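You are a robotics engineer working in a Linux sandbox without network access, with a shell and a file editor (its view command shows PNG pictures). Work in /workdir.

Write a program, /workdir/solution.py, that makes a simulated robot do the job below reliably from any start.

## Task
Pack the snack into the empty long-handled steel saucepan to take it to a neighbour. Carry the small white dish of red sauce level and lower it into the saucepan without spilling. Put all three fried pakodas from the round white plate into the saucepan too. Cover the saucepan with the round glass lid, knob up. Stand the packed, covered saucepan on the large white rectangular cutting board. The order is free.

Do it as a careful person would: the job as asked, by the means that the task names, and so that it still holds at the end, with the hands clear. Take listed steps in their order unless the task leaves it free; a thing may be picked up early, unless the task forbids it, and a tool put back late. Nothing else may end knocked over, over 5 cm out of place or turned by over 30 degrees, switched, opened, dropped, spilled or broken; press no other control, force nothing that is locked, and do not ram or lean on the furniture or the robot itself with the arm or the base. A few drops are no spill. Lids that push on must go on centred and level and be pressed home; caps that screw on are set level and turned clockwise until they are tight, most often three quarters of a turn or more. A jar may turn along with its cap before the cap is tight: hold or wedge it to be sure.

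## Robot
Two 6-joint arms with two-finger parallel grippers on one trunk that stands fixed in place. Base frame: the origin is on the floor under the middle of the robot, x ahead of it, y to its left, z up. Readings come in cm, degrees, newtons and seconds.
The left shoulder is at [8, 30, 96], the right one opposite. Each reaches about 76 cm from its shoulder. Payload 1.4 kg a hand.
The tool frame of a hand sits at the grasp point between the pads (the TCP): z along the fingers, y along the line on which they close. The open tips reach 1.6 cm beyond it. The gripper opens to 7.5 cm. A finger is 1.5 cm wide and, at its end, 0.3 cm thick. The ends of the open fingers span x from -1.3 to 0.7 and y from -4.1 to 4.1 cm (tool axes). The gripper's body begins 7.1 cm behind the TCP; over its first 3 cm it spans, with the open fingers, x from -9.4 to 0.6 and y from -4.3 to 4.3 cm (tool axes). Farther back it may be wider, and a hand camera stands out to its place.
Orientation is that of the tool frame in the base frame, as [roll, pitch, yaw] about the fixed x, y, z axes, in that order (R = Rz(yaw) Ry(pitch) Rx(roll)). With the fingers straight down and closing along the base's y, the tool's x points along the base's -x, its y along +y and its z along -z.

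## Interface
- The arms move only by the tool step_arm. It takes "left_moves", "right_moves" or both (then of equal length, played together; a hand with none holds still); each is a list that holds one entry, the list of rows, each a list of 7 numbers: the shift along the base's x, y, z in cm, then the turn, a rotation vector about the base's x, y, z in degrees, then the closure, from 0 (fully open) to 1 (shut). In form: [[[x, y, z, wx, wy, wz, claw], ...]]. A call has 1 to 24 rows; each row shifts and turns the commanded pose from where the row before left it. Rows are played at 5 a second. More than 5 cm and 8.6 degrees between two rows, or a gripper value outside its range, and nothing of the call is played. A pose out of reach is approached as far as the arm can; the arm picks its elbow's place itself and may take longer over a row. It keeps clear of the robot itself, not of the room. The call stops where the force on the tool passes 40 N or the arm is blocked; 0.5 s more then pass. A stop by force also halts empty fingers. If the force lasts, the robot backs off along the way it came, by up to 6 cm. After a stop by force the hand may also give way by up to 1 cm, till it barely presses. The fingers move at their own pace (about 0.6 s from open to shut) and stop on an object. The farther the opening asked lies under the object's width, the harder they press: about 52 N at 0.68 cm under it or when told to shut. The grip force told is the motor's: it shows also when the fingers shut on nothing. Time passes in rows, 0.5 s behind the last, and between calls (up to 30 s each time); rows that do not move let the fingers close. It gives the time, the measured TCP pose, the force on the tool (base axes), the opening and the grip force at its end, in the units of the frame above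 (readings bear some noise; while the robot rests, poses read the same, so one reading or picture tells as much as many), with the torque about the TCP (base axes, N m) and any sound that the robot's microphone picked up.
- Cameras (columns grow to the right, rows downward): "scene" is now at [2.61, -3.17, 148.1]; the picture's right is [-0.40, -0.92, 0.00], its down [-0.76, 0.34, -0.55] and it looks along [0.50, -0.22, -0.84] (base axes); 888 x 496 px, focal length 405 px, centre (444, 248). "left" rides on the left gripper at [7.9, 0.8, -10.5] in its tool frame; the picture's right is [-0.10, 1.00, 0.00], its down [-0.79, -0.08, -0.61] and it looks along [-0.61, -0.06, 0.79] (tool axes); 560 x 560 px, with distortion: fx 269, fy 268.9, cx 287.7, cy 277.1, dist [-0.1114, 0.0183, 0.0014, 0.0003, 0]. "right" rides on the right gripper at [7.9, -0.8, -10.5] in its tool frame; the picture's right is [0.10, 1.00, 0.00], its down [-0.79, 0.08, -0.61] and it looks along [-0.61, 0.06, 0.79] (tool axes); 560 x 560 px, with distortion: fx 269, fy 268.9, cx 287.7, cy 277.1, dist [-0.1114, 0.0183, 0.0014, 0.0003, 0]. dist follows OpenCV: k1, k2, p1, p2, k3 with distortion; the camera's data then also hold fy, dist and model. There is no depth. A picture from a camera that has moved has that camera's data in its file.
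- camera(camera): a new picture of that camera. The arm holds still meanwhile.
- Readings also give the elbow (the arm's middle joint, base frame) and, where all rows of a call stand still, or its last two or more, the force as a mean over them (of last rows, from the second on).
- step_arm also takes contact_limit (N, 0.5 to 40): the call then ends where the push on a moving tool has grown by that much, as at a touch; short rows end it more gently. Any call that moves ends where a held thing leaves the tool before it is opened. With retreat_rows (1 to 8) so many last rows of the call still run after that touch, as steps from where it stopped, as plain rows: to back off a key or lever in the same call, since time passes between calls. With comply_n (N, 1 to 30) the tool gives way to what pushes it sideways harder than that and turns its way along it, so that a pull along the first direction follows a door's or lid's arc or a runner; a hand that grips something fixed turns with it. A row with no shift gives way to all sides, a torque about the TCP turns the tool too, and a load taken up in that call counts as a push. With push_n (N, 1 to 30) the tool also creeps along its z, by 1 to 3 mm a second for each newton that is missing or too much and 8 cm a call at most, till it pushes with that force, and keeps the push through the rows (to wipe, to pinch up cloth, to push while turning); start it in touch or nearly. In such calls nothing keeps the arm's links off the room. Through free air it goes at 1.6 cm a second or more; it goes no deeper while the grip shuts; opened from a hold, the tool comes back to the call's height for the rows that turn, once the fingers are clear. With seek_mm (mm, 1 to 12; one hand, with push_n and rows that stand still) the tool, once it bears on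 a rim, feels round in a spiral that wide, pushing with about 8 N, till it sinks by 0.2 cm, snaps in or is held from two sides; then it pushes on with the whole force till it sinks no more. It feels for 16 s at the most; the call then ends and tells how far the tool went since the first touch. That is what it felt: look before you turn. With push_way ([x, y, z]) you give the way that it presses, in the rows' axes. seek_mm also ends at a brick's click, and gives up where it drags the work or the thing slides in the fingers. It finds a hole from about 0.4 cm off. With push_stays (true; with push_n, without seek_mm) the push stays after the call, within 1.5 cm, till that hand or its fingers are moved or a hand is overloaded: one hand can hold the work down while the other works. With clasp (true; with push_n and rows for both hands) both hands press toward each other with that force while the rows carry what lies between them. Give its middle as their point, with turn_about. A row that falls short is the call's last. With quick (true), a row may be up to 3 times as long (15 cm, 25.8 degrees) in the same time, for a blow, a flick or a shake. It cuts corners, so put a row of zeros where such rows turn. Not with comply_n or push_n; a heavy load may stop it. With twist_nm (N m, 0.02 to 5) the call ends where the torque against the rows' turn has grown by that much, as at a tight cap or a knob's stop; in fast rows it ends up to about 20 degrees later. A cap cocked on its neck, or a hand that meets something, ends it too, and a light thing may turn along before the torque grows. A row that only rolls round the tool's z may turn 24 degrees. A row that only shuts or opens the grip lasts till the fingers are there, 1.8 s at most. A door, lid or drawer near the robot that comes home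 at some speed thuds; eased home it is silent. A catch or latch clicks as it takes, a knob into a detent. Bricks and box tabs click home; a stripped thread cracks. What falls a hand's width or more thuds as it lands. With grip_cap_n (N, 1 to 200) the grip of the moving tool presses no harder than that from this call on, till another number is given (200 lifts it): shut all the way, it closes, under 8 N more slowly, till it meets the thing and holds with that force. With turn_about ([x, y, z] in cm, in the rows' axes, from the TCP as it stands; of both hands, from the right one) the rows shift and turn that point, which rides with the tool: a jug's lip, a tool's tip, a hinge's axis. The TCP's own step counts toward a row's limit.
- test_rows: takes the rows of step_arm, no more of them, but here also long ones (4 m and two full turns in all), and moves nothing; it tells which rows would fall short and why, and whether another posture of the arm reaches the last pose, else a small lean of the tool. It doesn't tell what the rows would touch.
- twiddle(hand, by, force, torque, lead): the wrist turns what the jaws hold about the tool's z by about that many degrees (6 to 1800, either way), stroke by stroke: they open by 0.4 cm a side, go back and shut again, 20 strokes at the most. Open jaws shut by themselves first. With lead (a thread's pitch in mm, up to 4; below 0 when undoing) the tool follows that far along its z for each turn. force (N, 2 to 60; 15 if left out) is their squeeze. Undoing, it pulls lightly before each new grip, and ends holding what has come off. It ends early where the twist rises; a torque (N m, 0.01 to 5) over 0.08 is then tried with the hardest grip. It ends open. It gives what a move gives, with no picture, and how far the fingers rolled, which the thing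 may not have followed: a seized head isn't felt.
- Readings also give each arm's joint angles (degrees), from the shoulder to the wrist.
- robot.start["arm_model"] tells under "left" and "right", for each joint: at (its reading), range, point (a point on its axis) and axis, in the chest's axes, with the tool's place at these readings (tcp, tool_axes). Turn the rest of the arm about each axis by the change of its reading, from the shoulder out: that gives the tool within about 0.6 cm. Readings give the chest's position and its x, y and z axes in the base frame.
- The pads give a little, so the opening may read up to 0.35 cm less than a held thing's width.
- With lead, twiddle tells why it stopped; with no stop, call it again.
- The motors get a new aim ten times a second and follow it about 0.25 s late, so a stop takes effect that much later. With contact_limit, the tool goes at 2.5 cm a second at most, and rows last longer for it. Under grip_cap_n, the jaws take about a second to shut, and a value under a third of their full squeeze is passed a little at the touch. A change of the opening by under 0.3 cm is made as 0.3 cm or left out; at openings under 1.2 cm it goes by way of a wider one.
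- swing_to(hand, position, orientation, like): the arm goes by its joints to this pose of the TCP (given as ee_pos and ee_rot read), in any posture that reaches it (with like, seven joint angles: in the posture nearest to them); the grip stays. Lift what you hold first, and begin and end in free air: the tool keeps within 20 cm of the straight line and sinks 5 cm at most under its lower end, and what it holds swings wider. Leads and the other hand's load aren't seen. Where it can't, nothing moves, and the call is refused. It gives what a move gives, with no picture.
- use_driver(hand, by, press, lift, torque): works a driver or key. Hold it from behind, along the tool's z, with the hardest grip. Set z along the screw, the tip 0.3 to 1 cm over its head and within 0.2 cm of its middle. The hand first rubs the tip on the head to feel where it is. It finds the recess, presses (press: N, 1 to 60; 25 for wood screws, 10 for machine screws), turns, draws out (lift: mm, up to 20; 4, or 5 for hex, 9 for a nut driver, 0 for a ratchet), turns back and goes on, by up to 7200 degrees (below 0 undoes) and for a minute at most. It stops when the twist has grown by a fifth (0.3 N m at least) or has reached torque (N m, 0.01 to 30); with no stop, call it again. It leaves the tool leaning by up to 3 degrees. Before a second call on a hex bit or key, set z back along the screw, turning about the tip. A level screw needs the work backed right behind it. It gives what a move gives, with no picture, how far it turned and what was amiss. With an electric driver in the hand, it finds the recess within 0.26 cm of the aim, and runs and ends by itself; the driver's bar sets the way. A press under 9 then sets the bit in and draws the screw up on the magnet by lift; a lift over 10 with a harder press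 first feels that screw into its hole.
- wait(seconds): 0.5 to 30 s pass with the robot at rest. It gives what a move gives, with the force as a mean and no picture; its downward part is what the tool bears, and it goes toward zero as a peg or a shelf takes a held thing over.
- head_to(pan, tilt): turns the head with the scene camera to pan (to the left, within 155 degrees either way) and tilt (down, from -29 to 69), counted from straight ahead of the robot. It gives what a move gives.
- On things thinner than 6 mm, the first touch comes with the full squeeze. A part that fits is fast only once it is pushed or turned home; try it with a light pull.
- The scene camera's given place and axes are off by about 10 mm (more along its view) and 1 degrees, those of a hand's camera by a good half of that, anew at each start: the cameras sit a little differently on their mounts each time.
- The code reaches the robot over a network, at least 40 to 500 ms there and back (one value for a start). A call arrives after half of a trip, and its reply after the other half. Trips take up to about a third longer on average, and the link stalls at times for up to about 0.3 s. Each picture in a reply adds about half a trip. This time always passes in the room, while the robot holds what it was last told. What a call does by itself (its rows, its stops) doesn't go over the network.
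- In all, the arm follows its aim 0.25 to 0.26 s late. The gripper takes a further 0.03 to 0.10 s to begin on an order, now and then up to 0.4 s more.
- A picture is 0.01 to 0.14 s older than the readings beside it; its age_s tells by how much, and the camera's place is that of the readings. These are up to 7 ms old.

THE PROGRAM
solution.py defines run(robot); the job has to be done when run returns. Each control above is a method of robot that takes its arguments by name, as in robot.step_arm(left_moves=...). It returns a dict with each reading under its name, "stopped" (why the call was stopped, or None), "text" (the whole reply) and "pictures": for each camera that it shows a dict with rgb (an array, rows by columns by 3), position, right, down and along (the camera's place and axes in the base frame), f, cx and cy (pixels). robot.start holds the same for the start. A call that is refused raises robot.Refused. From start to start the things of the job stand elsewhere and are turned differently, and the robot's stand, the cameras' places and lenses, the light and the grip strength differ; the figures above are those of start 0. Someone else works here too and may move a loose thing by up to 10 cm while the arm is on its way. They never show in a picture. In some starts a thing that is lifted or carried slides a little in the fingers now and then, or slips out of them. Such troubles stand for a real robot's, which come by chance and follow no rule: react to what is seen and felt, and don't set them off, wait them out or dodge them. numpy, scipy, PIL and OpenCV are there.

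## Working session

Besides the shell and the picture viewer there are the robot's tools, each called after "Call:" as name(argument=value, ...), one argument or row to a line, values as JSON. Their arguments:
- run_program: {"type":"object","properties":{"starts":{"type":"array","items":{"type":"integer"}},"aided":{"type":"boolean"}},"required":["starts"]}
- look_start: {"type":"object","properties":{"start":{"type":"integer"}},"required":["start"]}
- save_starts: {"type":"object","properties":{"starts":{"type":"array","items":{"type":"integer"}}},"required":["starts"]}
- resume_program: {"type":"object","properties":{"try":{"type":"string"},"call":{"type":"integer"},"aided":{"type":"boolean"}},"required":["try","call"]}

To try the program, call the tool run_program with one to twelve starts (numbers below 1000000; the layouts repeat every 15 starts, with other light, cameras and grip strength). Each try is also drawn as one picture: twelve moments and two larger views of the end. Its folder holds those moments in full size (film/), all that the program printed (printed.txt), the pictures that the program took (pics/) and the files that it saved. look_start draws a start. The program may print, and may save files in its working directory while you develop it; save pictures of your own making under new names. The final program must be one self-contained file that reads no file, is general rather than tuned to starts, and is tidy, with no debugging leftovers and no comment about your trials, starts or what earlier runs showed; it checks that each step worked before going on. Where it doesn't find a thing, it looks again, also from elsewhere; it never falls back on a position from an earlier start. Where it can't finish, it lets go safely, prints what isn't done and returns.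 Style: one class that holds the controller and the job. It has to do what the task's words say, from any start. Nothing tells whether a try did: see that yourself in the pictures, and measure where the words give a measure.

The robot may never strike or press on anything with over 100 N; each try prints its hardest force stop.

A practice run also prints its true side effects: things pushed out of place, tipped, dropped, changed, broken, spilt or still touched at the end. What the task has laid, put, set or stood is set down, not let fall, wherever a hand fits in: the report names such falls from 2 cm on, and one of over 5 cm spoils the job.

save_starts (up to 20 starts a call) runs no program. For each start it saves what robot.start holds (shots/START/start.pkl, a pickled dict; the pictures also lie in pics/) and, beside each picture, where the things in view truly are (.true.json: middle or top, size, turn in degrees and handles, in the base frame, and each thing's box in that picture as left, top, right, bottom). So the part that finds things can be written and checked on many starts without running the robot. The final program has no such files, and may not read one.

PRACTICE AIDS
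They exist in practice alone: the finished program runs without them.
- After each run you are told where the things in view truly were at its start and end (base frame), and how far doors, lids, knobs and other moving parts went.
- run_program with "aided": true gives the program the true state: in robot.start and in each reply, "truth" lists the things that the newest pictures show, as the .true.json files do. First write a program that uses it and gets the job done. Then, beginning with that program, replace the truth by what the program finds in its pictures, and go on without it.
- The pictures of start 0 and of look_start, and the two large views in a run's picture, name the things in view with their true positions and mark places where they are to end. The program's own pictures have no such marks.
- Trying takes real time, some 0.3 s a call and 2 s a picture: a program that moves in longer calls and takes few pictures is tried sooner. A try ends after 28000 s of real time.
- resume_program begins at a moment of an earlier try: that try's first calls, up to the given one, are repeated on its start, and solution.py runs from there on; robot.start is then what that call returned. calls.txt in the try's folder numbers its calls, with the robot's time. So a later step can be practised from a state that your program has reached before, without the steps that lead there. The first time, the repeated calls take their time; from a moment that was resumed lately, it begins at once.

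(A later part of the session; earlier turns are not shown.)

```bash
cd /workdir/dev; cat p2_core.py
```

```text
class SnackPacker:
    """The controller of both arms and the job that they do."""

    def __init__(self, robot):
        self.robot = robot
        self.reading = robot.start
        chest = np.array(robot.start["chest position"], float)
        self.arm = {hand: read_arm(robot.start["arm_model"][hand], chest) for hand in HANDS}
        self.claw = dict.fromkeys(HANDS, 0.0)
        self.mount = {}
        self.base = dict.fromkeys(RIMS, 0.0)
        self.handle, self.lid_tilt = 0.0, np.zeros(3)
        self.loose, self.packed, self.lookalikes, self.delivered = [], [], None, 0
        self.held = self.head = None
        self.way_out = dict.fromkeys(HANDS, ())
        self.state = np.zeros(STATE_SIZE)
        self.state[STATE["counter"]] = COUNTER_HEIGHT
        self.cov = np.eye(STATE_SIZE)
        self.forget("scene", [0.8, 0.8, 1.5, DEG, DEG, DEG])
        self.forget("counter", 0.5)
        for name in RIMS:
            self.forget(name, 30.0)
        for hand in HANDS:
            arm = self.arm[hand]
            working = inverse(arm, arm.points[1] + [46, 0, 0], leaning(0, 25 * DEG), arm.at)[0]
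            shift = forward(arm, working)[2][:3] / 0.5
            self.cov[np.ix_(STATE[hand], STATE[hand])] = np.linalg.inv(np.eye(6) / (3.5 * DEG) ** 2 + shift.T @ shift)

    # ------------------------------------------------------------------------ estimates

    def forget(self, name, spread):
        """Make a part of the state as uncertain as given, and independent of the rest."""
        index = STATE[name]
        self.cov[index, :] = self.cov[:, index] = 0
        self.cov[index, index] = np.square(spread)

    def known(self, name):
        return bool(self.cov[STATE[name][0], STATE[name][0]] < 10 ** 2)

    @property
    def counter(self):
        return self.state[STATE["counter"]][0]

    def rim(self, name, state=None):
        """The middle of a thing's rim."""
        state = self.state if state is None else state
        return np.r_[state[STATE[name][:2]], state[STATE["counter"]] + self.base[name] + RIMS[name][1]]

    @property
    def pan_floor(self):
        return self.counter + self.base["pan"] + PAN_FLOOR

    @property
    def covered(self):
        return self.base["lid"] > LID_ON_PAN - 1

    def lid_seat(self):
        return self.resting("lid", self.rim("pan"), self.base["pan"] + LID_ON_PAN)[0]

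    def as_it_lies(self, name, positions, rots):
        """Tool poses meant for a level thing, tipped along with it."""
        tipped, middle = turn(self.lid_tilt * (name == "lid")), self.place_of(name)
        return middle + (positions - middle) @ tipped.T, tipped @ rots

    def place_of(self, name):
        """The middle of a thing's rim, or of the pakoda whose turn it is."""
        return self.loose[0] if name == "pakoda" else self.rim(name)

    def board_axes(self):
        """The directions of the board's depth, away from the robot, and of its width."""
        yaw = self.state[STATE["board"]][2]
        return heading(yaw), heading(yaw + np.pi / 2)

    def on_board(self, points):
        """How far points lie inside the board's edges."""
        return (BOARD_SIZE / 2 - np.abs((points - self.rim("board")) @ np.array(self.board_axes()).T)).min(axis=-1)

    def in_pan(self, point):
        return bool(flat(point - self.rim("pan")) < PAN_INSIDE - 1)

    def support(self, name, place):
        """The height over the counter of what bears a thing at a place."""
        if name == "lid" and flat(place - self.rim("pan")) < 5:
            return self.base["pan"] + LID_ON_PAN
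        if name in ("dish", "pakoda") and self.in_pan(place):
            return self.base["pan"] + PAN_FLOOR
        if name in ("dish", "pakoda") and flat(place - self.rim("plate")) < RIMS["plate"][0]:
            return self.base["plate"] + PLATE_FLOOR
        return RIMS["board"][1] if name != "board" and self.known("board") and self.on_board(place) > 0 else 0.0

    def pakoda_level(self, place):
        """The middle of a pakoda that lies at a place."""
        return at_height(place, self.counter + self.support("pakoda", place) + PAKODA_MIDDLE)

    def note_move(self, name, was, place, angle=0.0):
        """Bring the estimates up to date with the move of a thing and of what lies in it or on it."""
        def borne(point):
            return name in ("pan", "plate") and flat(point - was) < RIMS[name][0] - 1

        def along(point):
            return carried(point, np.eye(3), was, place, angle)[0]

        if name == "pakoda":
            self.loose.pop(0)
            (self.packed if self.in_pan(place) else self.loose).append(self.pakoda_level(place))
            return
        self.state[STATE[name][:2]] = place[:2]
        self.base[name] = self.support(name, place)
        for other in ("dish", "lid"):
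            if borne(self.rim(other)) and self.base[other] > 0:
                self.note_move(other, self.rim(other), along(self.rim(other)))
                self.forget(other, 0.6)
        for places in (self.loose, self.packed):
            places[:] = [self.pakoda_level(along(point)) if borne(point) else point for point in places]
        if name == "pan":
            self.handle = wrap(self.handle + angle)
        if name == "lid":
            self.lid_tilt = np.zeros(3)

    def joints(self, hand):
        return np.array(self.reading[hand + "_joint angles"])[JOINTS] * DEG

    def read_pose(self, hand):
        return (np.array(self.reading[hand + "_ee_pos"], float),
                Rotation.from_euler("xyz", self.reading[hand + "_ee_rot"], degrees=True).as_matrix())

    def exact_joints(self, hand):
        """The joint readings, refined by the finer reading of the tool's pose."""
        return inverse(self.arm[hand], *self.read_pose(hand), self.joints(hand))[0]

    def pose(self, hand):
        """The tool's true pose as far as it is known."""
        return forward(self.arm[hand], self.exact_joints(hand) + self.state[STATE[hand]])[:2]

    def in_reach(self, points):
        """Whether points lie in the arms' reach and not among the things behind the board's middle."""
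        behind = ((points - self.rim("board")) @ self.board_axes()[0] > 2) & (self.on_board(points) < -1)
        near = np.min([flat(points - arm.points[1]) for arm in self.arm.values()], axis=0) < 78
        return near & ~(behind & self.known("board"))

    def gap(self, hand):
        return self.reading[hand + "_finger_gap"]

    # ------------------------------------------------------------------------ seeing

    def picture(self, camera):
        view = read_picture(self.robot.camera(camera=camera)["pictures"][camera])
        view.camera, view.given = camera, (view.position, view.axes)
        if camera in self.mount:
            view.joints = self.exact_joints(camera)
            view.hidden = self.gripper_mask(camera)
        if camera in self.mount or camera == "scene":
            self.forget("play", PLAY)
            self.state[STATE["play"]] = 0
            view.position, view.axes = self.camera_pose(view, self.state)
        hidden = np.zeros(view.grey.shape, np.uint8)
        for shape in self.own_shapes(camera):
            points = (shape - view.position) @ view.axes.T
            if points[:, 2].max() > 0.5:
                pixels = np.clip(to_pixels(view, points[points[:, 2] > 0.5]), -3000, 3000).astype(np.int32)
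                cv2.fillConvexPoly(hidden, cv2.convexHull(pixels), 1)
        view.hidden = view.hidden | (cv2.dilate(hidden, np.ones((7, 7))) > 0)
        return view

    def own_shapes(self, camera):
        """Clouds of points round what the robot itself puts in a camera's way."""
        shapes = [placed(self.held.points, *self.pose(self.held.hand))] if self.held else []
        ball = np.vstack([circle(1, 8) @ np.roll(np.eye(3), k, axis=0) for k in range(3)])
        for hand in self.mount if camera == "scene" else ():
            tcp, tool, _, joints = forward(self.arm[hand], self.exact_joints(hand) + self.state[STATE[hand]])
            body, lens = tcp + tool @ [-3, 0, -8], tcp + tool @ self.mount[hand].position
            links = [(joints[1], joints[2], 6), (joints[2], joints[3], 5), (joints[3], body, 5),
                     (body, tcp + tool @ [-1, 0, -2], 4), (tcp - 12 * tool[:, 2], lens, 1.8)]
            shapes += [np.vstack([start + radius * ball, end + radius * ball]) for start, end, radius in links]
        return shapes

    def camera_pose(self, view, state):
        error = state[STATE[view.camera]]
        if view.camera == "scene":
            position, axes = view.given
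            return position + error[:3] @ axes, turn(error[3:]) @ axes
        tcp, tool = forward(self.arm[view.camera], view.joints + error)[:2]
        play, mount = state[STATE["play"]], self.mount[view.camera]
        tool = turn(play[3:]) @ tool
        return tcp + play[:3] + tool @ mount.position, mount.axes @ tool.T

    def gripper_mask(self, hand):
        """The pixels that the hand's own gripper hides at its present opening."""
        masks = self.mount[hand].masks
        nearest = min(masks, key=lambda gap: abs(gap - self.gap(hand)))
        width = 5 + 2 * int(12 * abs(nearest - self.gap(hand)))
        return cv2.dilate(masks[nearest], np.ones((5, width))) > 0

    def calibrate_mount(self, hand):
        """Fit the hand camera's mount to a picture of the open fingers; tell whether it fits well."""
        view = self.picture(hand)
        tcp, tool = self.read_pose(hand)
        position, axes = view.given
        mount = fit_mount(view, SIDE[hand], self.gap(hand), (position - tcp) @ tool, axes @ tool)
        mount.masks = {self.gap(hand): gripper_outline(view)[0]}
        mount.view = view
        view.hidden = cv2.dilate(mount.masks[self.gap(hand)], np.ones((15, 15))) > 0
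        self.mount[hand] = mount
        return mount.good

    def candidates(self, view, name, near, within):
        """Values of a thing's state at which its outline shows in a picture, the best first."""
        middle, cell = at_height(near, self.rim(name)[2]), 0.5 if name == "board" else 0.25
        if name == "board":
            shapes = [(silhouette(name, np.zeros(3), yaw), [yaw]) for yaw in degrees(-85, 90, 5)]
        else:
            middle -= SAUCE_DEPTH * UP * (name == "dish")
            radius = SAUCE_RADIUS - 0.2 if name == "dish" else RIMS[name][0]
            shapes = [(circle(radius * scale, 144), []) for scale in (0.92, 0.96, 1.0, 1.04, 1.08)]
        plan = plan_view(view, name, middle, within + flat(shapes[-1][0]).max() + 2, cell)
        responses = outline_responses(plan, [outline for outline, _ in shapes])
        response = responses.max(axis=0) * (flat(plan.points - middle) < within) * (self.in_reach(plan.points) | (name == "board"))
        return [np.r_[plan.points[cell][:2], shapes[responses[:, cell[0], cell[1]].argmax()][1]]
                for cell in peaks(response, int(2 / plan.cell), 0.08)[:40] if looks_like(view, name, plan.points[cell])]

    def outline(self, view, name, state):
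        """A thing's outline in a camera's axes, if the state is as given."""
        position, axes = self.camera_pose(view, state)
        eye = position - self.rim(name, state)
        return (silhouette(name, eye, *state[STATE[name][2:]]) - eye) @ axes.T

    def fit_thing(self, view, name, guess, mean, cov, spans=None):
        spans = spans or ((6, 4, 3, 2) if view.camera == "scene" else (12, 8, 5, 3, 3))
        free = np.r_[STATE[view.camera], STATE["counter"], STATE[name], STATE["play"][:6 * (view.camera in HANDS)]]
        return fit_outline(view, name, lambda state: self.outline(view, name, state), guess, mean, cov, free, spans)

    def fit_in_place(self, view, name, guess=None, spans=None):
        """Fit a thing's outline, taking it to be where it was."""
        index, cov = STATE[name][:2], self.cov.copy()
        cov[index, index] += 0.1 ** 2
        return self.fit_thing(view, name, self.state if guess is None else guess, self.state, cov, spans)

    def search(self, view, name, near, within):
        """The best fit of a thing's outline anywhere near a place in a picture, or None."""
        index = STATE[name]
        loose = self.cov.copy()
        loose[index, :] = loose[:, index] = 0
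        loose[index, index] = 100.0

        def fit_from(place):
            guess = self.state.copy()
            guess[index] = place
            return self.fit_thing(view, name, guess, guess, loose)

        def good(fit):
            position, axes = self.camera_pose(view, fit.state)
            fitted = SimpleNamespace(**{**vars(view), "position": position, "axes": axes})
            return fit.support > 0.4 and fit.match > 0.58 and looks_like(fitted, name, self.rim(name, fit.state))

        fits = [fit_from(place) for place in self.candidates(view, name, near, within)[:4]]
        best = max(fits, key=lambda fit: fit.support, default=None)
        if best and best.match < 0.8:
            fits += [fit_from(best.state[index] + np.pad(nudge[:2], (0, len(index) - 2))) for nudge in circle(0.8, 5)]
        return max(filter(good, fits), key=lambda fit: fit.support, default=None)

    def sight(self, view, name, near=None, within=13.0):
        """Find a thing in a picture and update all estimates with it. At the place where the
        thing was, a part of its outline will do; elsewhere most of it has to show.

        Gives the middle of its rim as it lies relative to that camera, or None if it isn't seen.
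        """
        index, was = STATE[name], self.rim(name)
        fit, moved = self.fit_in_place(view, name), False
        if not self.known(name) or fit.match < 0.8 or fit.support < 0.5:
            other = self.search(view, name, was if near is None else near, within)
            if other and not (self.known(name) and other.support < fit.support + 0.1 and fit.match > 0.6):
                jump = other.state[index] - self.state[index]
                spread = (other.cov + self.cov)[np.ix_(index, index)]
                moved = flat(jump) > 3 or jump @ np.linalg.solve(spread, jump) > 3.5 * len(index)
                fit = other if moved else self.fit_in_place(view, name, other.state, (3, 3))
            elif not self.known(name) or fit.support < 0.11 or fit.match < max(0.45, 0.9 - 1.5 * fit.support):
                return None
            elif fit.support < 0.33 or fit.match < 0.55:
                return was
        self.state, self.cov = fit.state, fit.cov
        if moved:
            self.note_move(name, was, self.rim(name))
        view.position, view.axes = self.camera_pose(view, self.state)
        return self.as_felt(view, self.rim(name))

    def as_felt(self, view, point):
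        """Where to send the tool for a point seen in a picture: the hand's play is taken out."""
        if view.camera == "scene":
            return point
        state = self.state.copy()
        state[STATE["play"]] = 0
        position, axes = self.camera_pose(view, state)
        return position + (view.axes @ (point - view.position)) @ axes

    def in_view(self, view, eyes, axes, points):
        """Which points a camera shows from one pose or from many, with the saucepan's wall in the way."""
        rays = points - eyes[..., None, :]
        seen = visible(view, to_pixels(view, rays @ np.swapaxes(axes, -1, -2)))
        pan = self.rim("pan")
        to_rim = np.clip((points[:, 2] + 0.5 - pan[2]) / np.minimum(rays[..., 2], -0.1), 0, 1)[..., None]
        inside = [flat(points - share * to_rim * rays - pan) < 8.4 for share in np.linspace(0, 1, 5)]
        return seen & (np.all(inside, axis=0) | ~np.any(inside, axis=0))

    def see_pakodas(self, view, known, middle, radius):
        """The pakodas that a picture shows round a point, and those known ones that it can't show."""
        found = [self.as_felt(view, place) for place in find_pakodas(view, middle, radius)]
        return found + [place for place in known if all(flat(place - other) > 2.5 for other in found) and
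                        (flat(place - middle) > radius or
                         not self.in_view(view, view.position, view.axes, place + circle(1.3, 6)).all())]

    def see_loose(self, view):
        """Find the pakodas on the plate and, while some are missing, those that lie astray. What
        looked like a pakoda elsewhere at the very first look is left alone."""
        plate = self.pakoda_level(self.rim("plate"))
        self.loose = self.see_pakodas(view, [], plate, 9.0)
        around = self.see_pakodas(view, [], plate - PLATE_FLOOR * UP, 36.0)
        if self.lookalikes is None:
            self.lookalikes = [place for place in around if flat(place - plate) > RIMS["plate"][0] + 1]
        for place in around:
            if (len(self.loose) + len(self.packed) < PAKODAS and self.in_reach(place)
                    and flat(place - self.rim("pan")) > RIMS["pan"][0]
                    and self.in_view(view, view.position, view.axes, place[None]).all()
                    and all(flat(place - other) > 3 for other in self.lookalikes + self.loose)):
                self.loose.append(self.pakoda_level(place))

    def sight_cover(self, view):
        """Find how the lid lies on the saucepan. Its tilt tells where the saucepan is beneath it."""
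        fit = fit_lid(view, self.lid_seat())
        if fit.support < 0.5:
            return None
        place, (rise, *tilt) = self.as_felt(view, self.lid_seat() + fit.state[:3]), fit.state[2:]
        self.state[STATE["lid"]], self.base["lid"] = place[:2], self.base["pan"] + LID_ON_PAN + max(rise, 0)
        self.lid_tilt = np.r_[tilt, 0] * (length(tilt) > 3.2 * DEG)
        if self.lid_tilt.any():
            miss = np.cross(UP, self.lid_tilt) * max(MISS_PER_TILT, 1 / length(tilt))
            self.state[STATE["pan"]] = (place - miss)[:2]
        return self.rim("lid")

    def find(self, view, name):
        """Where a picture shows a thing, at or near the place where it was; None if it doesn't."""
        if name == "lid" and self.covered and view.camera in HANDS:
            return self.sight_cover(view)
        if name != "pakoda":
            return self.sight(view, name)
        was = self.loose[0]
        found = self.see_pakodas(view, [], was, 3.0)
        if not found:
            return None
        self.loose[0] = min(found, key=lambda place: flat(place - was))
        return self.loose[0]

    def sight_all(self, view, first):
        """Find one thing in a picture, then refine the estimates with the others that it shows
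        well; gives the place of the first."""
        place = self.find(view, first)
        for name in [name for name in RIMS if name != first and not (self.covered and name in ("pan", "lid"))]:
            eye = view.position - self.rim(name)
            outline = self.rim(name) + silhouette(name, eye, *self.state[STATE[name][2:]])
            if length(eye) < min(45, 2 * eye[2]) and self.in_view(view, view.position, view.axes, outline).mean() > 0.75:
                fit = self.fit_in_place(view, name)
                if fit.match > 0.8 and fit.support > 0.5:
                    self.state, self.cov = fit.state, fit.cov
        return place
```

```bash
cd /workdir/dev; cat p3_move.py p4_look.py
```

```text
    # ------------------------------------------------------------------------ planning

    def obstacles(self, *left_out):
        """All that the hands must keep clear of, but for the named parts."""
        def pakodas(places):
            return [upright(place, PAKODA_RADIUS, place[2] + PAKODA_MIDDLE) for place in places]

        pan, plate, lid, board = (self.rim(name) for name in ("pan", "plate", "lid", "board"))
        deep, wide = self.board_axes()
        things = {
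            "counter": [upright(np.zeros(3), 300, self.counter)],
            "robot": [upright(np.array([0, -28, 0]), 12, 150, end=np.array([0, 28, 0]))],
            "clutter": [upright(board + 40 * deep - 90 * wide, 30, self.counter + 8.5, end=board + 40 * deep + 90 * wide)],
            "board": [upright(board - 15 * wide + part * deep, 5, board[2], end=board + 15 * wide + part * deep)
                      for part in (-8.2, 0, 8.2)],
            "plate": [upright(plate, RIMS["plate"][0], plate[2], hollow=8.0)],
            "dish": [upright(self.rim("dish"), RIMS["dish"][0], self.rim("dish")[2])],
            "lid": [upright(lid, RIMS["lid"][0], lid[2] + 1), upright(lid, 6, lid[2] + 2.4)],
            "knob": [upright(lid, 2, lid[2] + KNOB_OVER_RIM + 0.7)],
            "pan": [upright(pan, RIMS["pan"][0], pan[2], hollow=PAN_INSIDE)],
            "handle": [upright(pan + 10.5 * heading(self.handle), 1.4, pan[2], end=pan + HANDLE_END * heading(self.handle))],
            "floors": [upright(plate, 8.0, self.counter + PLATE_FLOOR - 0.5), upright(pan, 8.0, self.pan_floor - 0.5)],
            "pakoda": pakodas(self.loose[:1]), "others": pakodas(self.loose[1:]), "packed": pakodas(self.packed)}
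        return [thing for name, parts in things.items() if name not in left_out for thing in parts]

    def parts(self, name):
        """The obstacles that go along when a thing is carried."""
        if name == "pan":
            return ("pan", "handle", "packed") + ("dish",) * self.in_pan(self.rim("dish"))
        return ("lid", "knob") if name == "lid" else (name,)

    def spare(self, hand, positions, rots):
        return reach_to_spare(self.arm[hand], self.state[STATE[hand]], positions, rots)

    def rate(self, hand, keys, liking, body, obstacles, wanted, least=0.0, overreach=-1.3):
        """Scores of many paths through key poses: the liking for each, less what it lacks in reach
        and in wanted clearance. One that is out of reach, too tight or not among the better ones
        scores -inf."""
        positions = np.stack([np.broadcast_to(position, (len(liking), 3)) for position, _ in keys], 1)
        rots = np.stack([np.broadcast_to(rot, (len(liking), 3, 3)) for _, rot in keys], 1)

        def strain(spare):
            return np.where(spare > overreach, 1.5 * np.maximum(0.8 - spare, 0) ** 2, np.inf)

        scores = liking - strain(self.spare(hand, positions, rots).min(axis=1))
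        for count, steps in ((5000, 1), (400, 5)):
            best = np.argsort(-scores)[:min(count, np.isfinite(scores).sum())]
            scores = np.full(len(liking), -np.inf)
            for first in range(0, len(best), 100):
                part = best[first:first + 100]
                poses = between(positions[part], rots[part], steps)
                room = clearance(placed(body, *poses), obstacles)
                lack = np.maximum(wanted - room, 0) ** 2
                score = liking[part] - 4 * lack.mean(axis=1) - 4 * lack.max(axis=1)
                score -= strain(self.spare(hand, *poses).min(axis=1))
                scores[part] = np.where(room.min(axis=1) > least, score, -np.inf)
        return scores

    def body(self, hand, gap, spacing=2.0):
        points = hand_points(gap, self.mount[hand], spacing)
        return np.vstack([points, self.held.points]) if self.held else points

    def radial(self, hand, point):
        return bearing(point - self.arm[hand].points[0])

    def distance(self, hand, point):
        return flat(point - self.arm[hand].points[1])

    # ------------------------------------------------------------------------ moving

    def play(self, rows, **options):
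        """Play each hand's rows together; tell why they were stopped, if they were."""
        count = max(len(part) for part in rows.values())
        rows = {hand: [[*map(float, row), self.claw[hand]] for row in list(part) + [np.zeros(6)] * (count - len(part))]
                for hand, part in rows.items()}
        for first in range(0, count, 24):
            moves = {hand + "_moves": [part[first:first + 24]] for hand, part in rows.items()}
            self.reading = self.robot.step_arm(**moves, **options)
            if self.held:
                self.follow_hold(rows.get(self.held.hand, [])[first:first + 24])
            if self.reading["stopped"]:
                break
        return self.reading["stopped"]

    def follow_hold(self, rows):
        """Keep track of the pose commanded to the loaded hand, and notice if the load is gone."""
        held, stopped = self.held, self.reading["stopped"] or ""
        for row in np.array(rows):
            held.aim = held.aim[0] + row[:3], turn(row[3:6] * DEG) @ held.aim[1]
        if stopped:
            held.aim = self.read_pose(held.hand)
        if self.gap(held.hand) < GRIPS[held.name].widths[0] or "left the tool" in stopped:
            tcp, tool = self.pose(held.hand)
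            self.way_out[held.hand] = self.way_out[held.hand] or [(tcp + 3 * UP, tool)]
            self.note_release()
            raise Setback(f"the {held.name} slipped out of the fingers")

    def note_release(self):
        """What was held now lies below where the hand had it."""
        held, self.held = self.held, None
        tcp, tool = self.pose(held.hand)
        place = tcp + tool @ held.middle
        angle = turn_between(held.grasp.rots[0], tool)[2]
        self.note_move(held.name, held.grasp.middle, place, angle)
        if held.name != "pakoda":
            self.forget(held.name, 0.6)

    def as_read(self, hand, position, rot):
        """The pose that the arm reads when the tool truly is at a pose."""
        arm, offsets = self.arm[hand], self.state[STATE[hand]]
        seed = np.array([arm.axes[0, 2] * self.radial(hand, position), 0.4, 1.2, 0.8, np.pi / 2, 0.0])
        joints, miss = inverse(SimpleNamespace(**{**vars(arm), "at": arm.at - offsets}), position, rot, seed)
        if miss > 1.5:
            raise Setback(f"the {hand} hand can't reach {np.round(position).tolist()}")
        return forward(arm, joints)[:2]

    def rows_through(self, hand, keys, pace):
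        """Rows that take the tool straight from pose to pose, easing off at each."""
        poses = [self.read_pose(hand)] + [self.as_read(hand, *key) for key in keys]
        return [row for start, end in zip(poses, poses[1:]) for row in straight_rows(start, end, pace)] + [np.zeros(6)]

    def move(self, hand, position, rot, pace=1.5, within=0.3):
        """Move the tool straight to a pose and correct what the soft joints leave over.
        Gives the distance by which it stays short."""
        for _ in range(4):
            stopped = self.play({hand: self.rows_through(hand, [(position, rot)], pace)})
            tcp, tool = self.pose(hand)
            if stopped or max(length(position - tcp), 0.2 * length(turn_between(tool, rot)) / DEG) < within:
                break
        return length(position - tcp)

    def withdraw(self, hand):
        """Leave a narrow place by the way on which the hand came in."""
        keys, self.way_out[hand] = self.way_out[hand], ()
        if keys:
            self.play({hand: self.rows_through(hand, keys, 1.2)})

    def travel(self, hand, position, rot):
        """Take the tool to a pose through free air: up and back, across, then out and down."""
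        self.withdraw(hand)
        here, now = self.pose(hand)
        level = bool(self.held) and self.held.name != "pakoda"
        rises, backs = [0, 2.5, 5, 8, 11, 14], [0, 3, 7]
        up, back, end_up, end_back, flip = grid(rises, backs, rises, backs, [0] if level else [0, 1])
        first = here + np.outer(up, UP) - np.outer(back, heading(self.radial(hand, here)))
        last = position + np.outer(end_up, UP) - np.outer(end_back, heading(self.radial(hand, position)))
        halfway = turn(turn_between(now, rot) / 2) @ now @ turns("ZYZ", flip * np.pi, 0, 0)
        middle = (first + last) / 2
        bulge = np.maximum(np.minimum(self.distance(hand, first), self.distance(hand, last)) - 3 - self.distance(hand, middle), 0)
        middle += bulge[:, None] * heading(self.radial(hand, middle))
        keys = [(here, now), (first, now), (middle, halfway), (last, rot), (position, rot)]
        way = length(first - here) + length(last - first) + length(position - last)
        body = self.body(hand, max(self.gap(hand), 7.5 * (1 - self.claw[hand])))
        obstacles = self.obstacles(*self.parts(self.held.name) if self.held else ())
        ends = np.array([here, position]), np.array([now, rot])
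        least = min(*clearance(placed(body, *ends), obstacles), 0.2) - 0.3
        liking = -0.04 * way - 3 * flip - 0.1 * (up + end_up) * level - 0.1 * (np.sign(up + back) + np.sign(end_up + end_back))
        scores = self.rate(hand, keys, liking, body, obstacles, 2.5, least, overreach=min(*self.spare(hand, *ends), -1) - 0.3)
        best = scores.argmax()
        if np.isinf(scores[best]):
            raise Setback(f"the {hand} hand has no free way")
        keys = [(first[best], now)] + [(middle[best], halfway[best])] * bool(flip[best] or bulge[best])
        keys += [(last[best], rot), (position, rot)]
        stopped = self.play({hand: self.rows_through(hand, keys, GRIPS[self.held.name].pace if self.held else 4.0)})
        if stopped:
            raise Setback(f"the {hand} hand was stopped on its way: {stopped}")

    def move_both(self, poses):
        return self.play({hand: self.rows_through(hand, [pose], 4.0) for hand, pose in poses.items()})

    def set_gap(self, hand, gap, force=200):
        """Open or close the jaws to a width, pressing no harder than a force."""
        self.claw[hand] = float(np.clip(1 - gap / 7.5, 0, 1))
        for _ in range(4):
            before = self.gap(hand)
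            self.play({hand: [np.zeros(6)] * 3}, grip_cap_n=force)
            if force > 8 or abs(self.gap(hand) - before) < 0.06:
                break

    def park_pose(self, hand):
        side = SIDE[hand]
        return np.array([20.0, side * 54.0, self.counter + 19]), leaning(side * 55 * DEG, 30 * DEG)

    def park(self, *hands):
        for hand in hands:
            if length(self.pose(hand)[0] - self.park_pose(hand)[0]) > 5:
                self.travel(hand, *self.park_pose(hand))

    # ------------------------------------------------------------------------ looking round

    def prepare(self):
        """Raise the hands, fit each hand camera's mount against the bright wall, and clear the view."""
        starts = {hand: self.pose(hand)[0] for hand in HANDS}
        self.move_both({hand: (at_height(start, self.counter + 16), leaning(self.radial(hand, start), 25 * DEG))
                        for hand, start in starts.items()})
        waiting = HANDS
        for azimuth, tilt in ((0, 105), (0, 120), (25, 110), (-15, 95)):
            self.move_both({hand: (np.array([40.0, SIDE[hand] * 32.0, self.counter + 32]),
                                   leaning(SIDE[hand] * azimuth * DEG, tilt * DEG)) for hand in waiting})
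            waiting = [hand for hand in waiting if not self.calibrate_mount(hand)]
            if not waiting:
                break
        for gap in (4.5, 2.5, 0.4):
            self.claw = dict.fromkeys(HANDS, 1 - gap / 7.5)
            self.play({hand: [np.zeros(6)] * 3 for hand in HANDS})
            for hand in HANDS:
                self.mount[hand].masks[self.gap(hand)] = gripper_outline(self.picture(hand))[0]
        self.claw = dict.fromkeys(HANDS, 0.0)
        self.move_both({hand: self.park_pose(hand) for hand in HANDS})

    def survey(self):
        """Find everything with the head camera, turning the head where something doesn't show."""
        missing = ["board", "plate", "pan", "dish", "lid"]
        for pan, tilt in ((-8, 52), (-20, 47), (10, 56), (-35, 55)):
            if (pan, tilt) != self.head:
                self.head, self.reading = (pan, tilt), self.robot.head_to(pan=pan, tilt=tilt)
            view = self.picture("scene")
            for name in list(missing):
                if self.shut_in(name) or self.sight_anywhere(view, name):
                    missing.remove(name)
                    if name == "pan" and not self.shut_in(name):
                        self.handle = self.handle_in([view])
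                    if name == "plate":
                        plate_view = view
            if not missing:
                self.see_loose(plate_view)
                return view
        raise Setback("nowhere in view: " + ", ".join(missing))

    def sight_anywhere(self, view, name):
        """Look for a thing near its last place, then all over the counter, then on the saucepan."""
        if self.known(name) and self.sight(view, name) is not None:
            return True
        last = self.base[name]
        for self.base[name] in (0.0, self.base["pan"] + LID_ON_PAN)[:1 + (name == "lid")]:
            if self.sight(view, name, np.array([52.0, -10.0]), 60) is not None:
                return True
        self.base[name] = last
        return False

    def shut_in(self, name):
        """Whether the saucepan's wall or its lid hides a thing from the head."""
        if name == "dish":
            return self.known(name) and self.in_pan(self.rim(name))
        return name == "pan" and self.covered

    def handle_in(self, views):
        return wrap(sum(handle_scores(view, self.rim("pan")) for view in views).argmax() * DEG)

    def look(self, hand, points, rots):
        """Take a picture from where the hand camera sees points best, with the tool turned much
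        like one of the given orientations."""
        mount, middle = self.mount[hand], points.mean(axis=0)
        which, untilt, swing, rise, distance = grid(np.arange(len(rots)), degrees(0, 30, 10), degrees(-20, 20, 20),
                                                    degrees(25, 85, 10), [15, 19, 23, 28, 34])
        rots = turn(untilt[:, None] * heading(bearing(rots[which, :, 2]) + np.pi / 2)) @ rots[which]
        axes = mount.axes @ np.swapaxes(rots, 1, 2)
        eyes = middle + distance[:, None] * (np.outer(np.sin(rise), UP)
                                             - np.cos(rise)[:, None] * heading(bearing(axes[:, 2]) + swing))
        positions = eyes - rots @ mount.position
        liking = (12 * self.in_view(mount.view, eyes, axes, points).mean(axis=1) - 0.06 * distance - 1.5 * untilt
                  + 2.5 * np.minimum(rise, 55 * DEG) - 0.3 * length(turn_between(self.pose(hand)[1], rots)))
        scores = self.rate(hand, [(positions, rots)], liking, self.body(hand, 7.5), self.obstacles(), 3.0, 1.0)
        if np.isinf(scores.max()):
            raise Setback(f"the {hand} hand has no place to look from")
        self.travel(hand, positions[scores.argmax()], rots[scores.argmax()])
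        return self.picture(hand)

    def look_at(self, hand, name, rot=None, roll=0.0):
        """Find a thing with a hand camera, from other sides too if need be; gives the picture."""
        for swing in (0, 25 * DEG, -25 * DEG):
            middle = self.place_of(name)
            facing = leaning(self.radial(hand, middle) + swing, 40 * DEG, roll) if rot is None or swing else rot
            view = self.look(hand, middle + circle(3.0 if name == "pakoda" else RIMS[name][0] + 1.5, 16), facing[None])
            place = self.sight_all(view, name)
            if place is not None and name == "pan" and flat(place - middle) > 3.5:
                break
            if place is not None:
                return view
        raise Setback(f"the {name} isn't where it was")

    def calibrate(self):
        """Learn the offsets of each arm's joints from views of the same things in unlike postures."""
        views = []
        for hand, name in (("left", "plate"), ("right", "lid")):
            for roll in (-60 * DEG, 60 * DEG):
                self.look_at(hand, name, roll=SIDE[hand] * roll)
            views.append(self.look_at(hand, "pan"))
            self.park(hand)
        self.handle = self.handle_in(views + [self.survey()])

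    def look_into_pan(self, hand):
        """Find the saucepan and the pakodas in it."""
        floor = at_height(self.rim("pan"), self.pan_floor + PAKODA_MIDDLE)
        points = np.vstack([floor + circle(6.0, 20), floor + circle(3.0, 8), self.rim("pan") + circle(9.5, 10)])
        view = self.look(hand, points, leaning(self.radial(hand, floor), 30 * DEG, degrees(-100, 100, 25)))
        if self.sight(view, "pan") is None or flat(self.rim("pan") - floor) > 2.5:
            raise Setback("the saucepan isn't where it was")
        self.packed = self.see_pakodas(view, self.packed, self.pakoda_level(self.rim("pan")), 6.8)
        return view

    def check_place(self, hand, name):
        """Where a thing is now, by the hand camera or else by the head; None if neither shows it.
        At the lid's knob the hand camera sits too low to tell. The head is the coarser one, so
        only a clear move counts."""
        was = self.place_of(name)
        if "lid" not in (name, self.held and self.held.name):
            place = self.find(self.picture(hand), name)
            if place is not None or name == "pakoda":
                return place
        before = self.state.copy(), self.cov.copy(), dict(self.base), self.lid_tilt
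        place = self.find(self.picture("scene"), name)
        if place is not None and flat(place - was) < (3.0 if self.covered and name == "lid" else 1.5):
            (self.state, self.cov, self.base, self.lid_tilt), place = before, was
        return place
```

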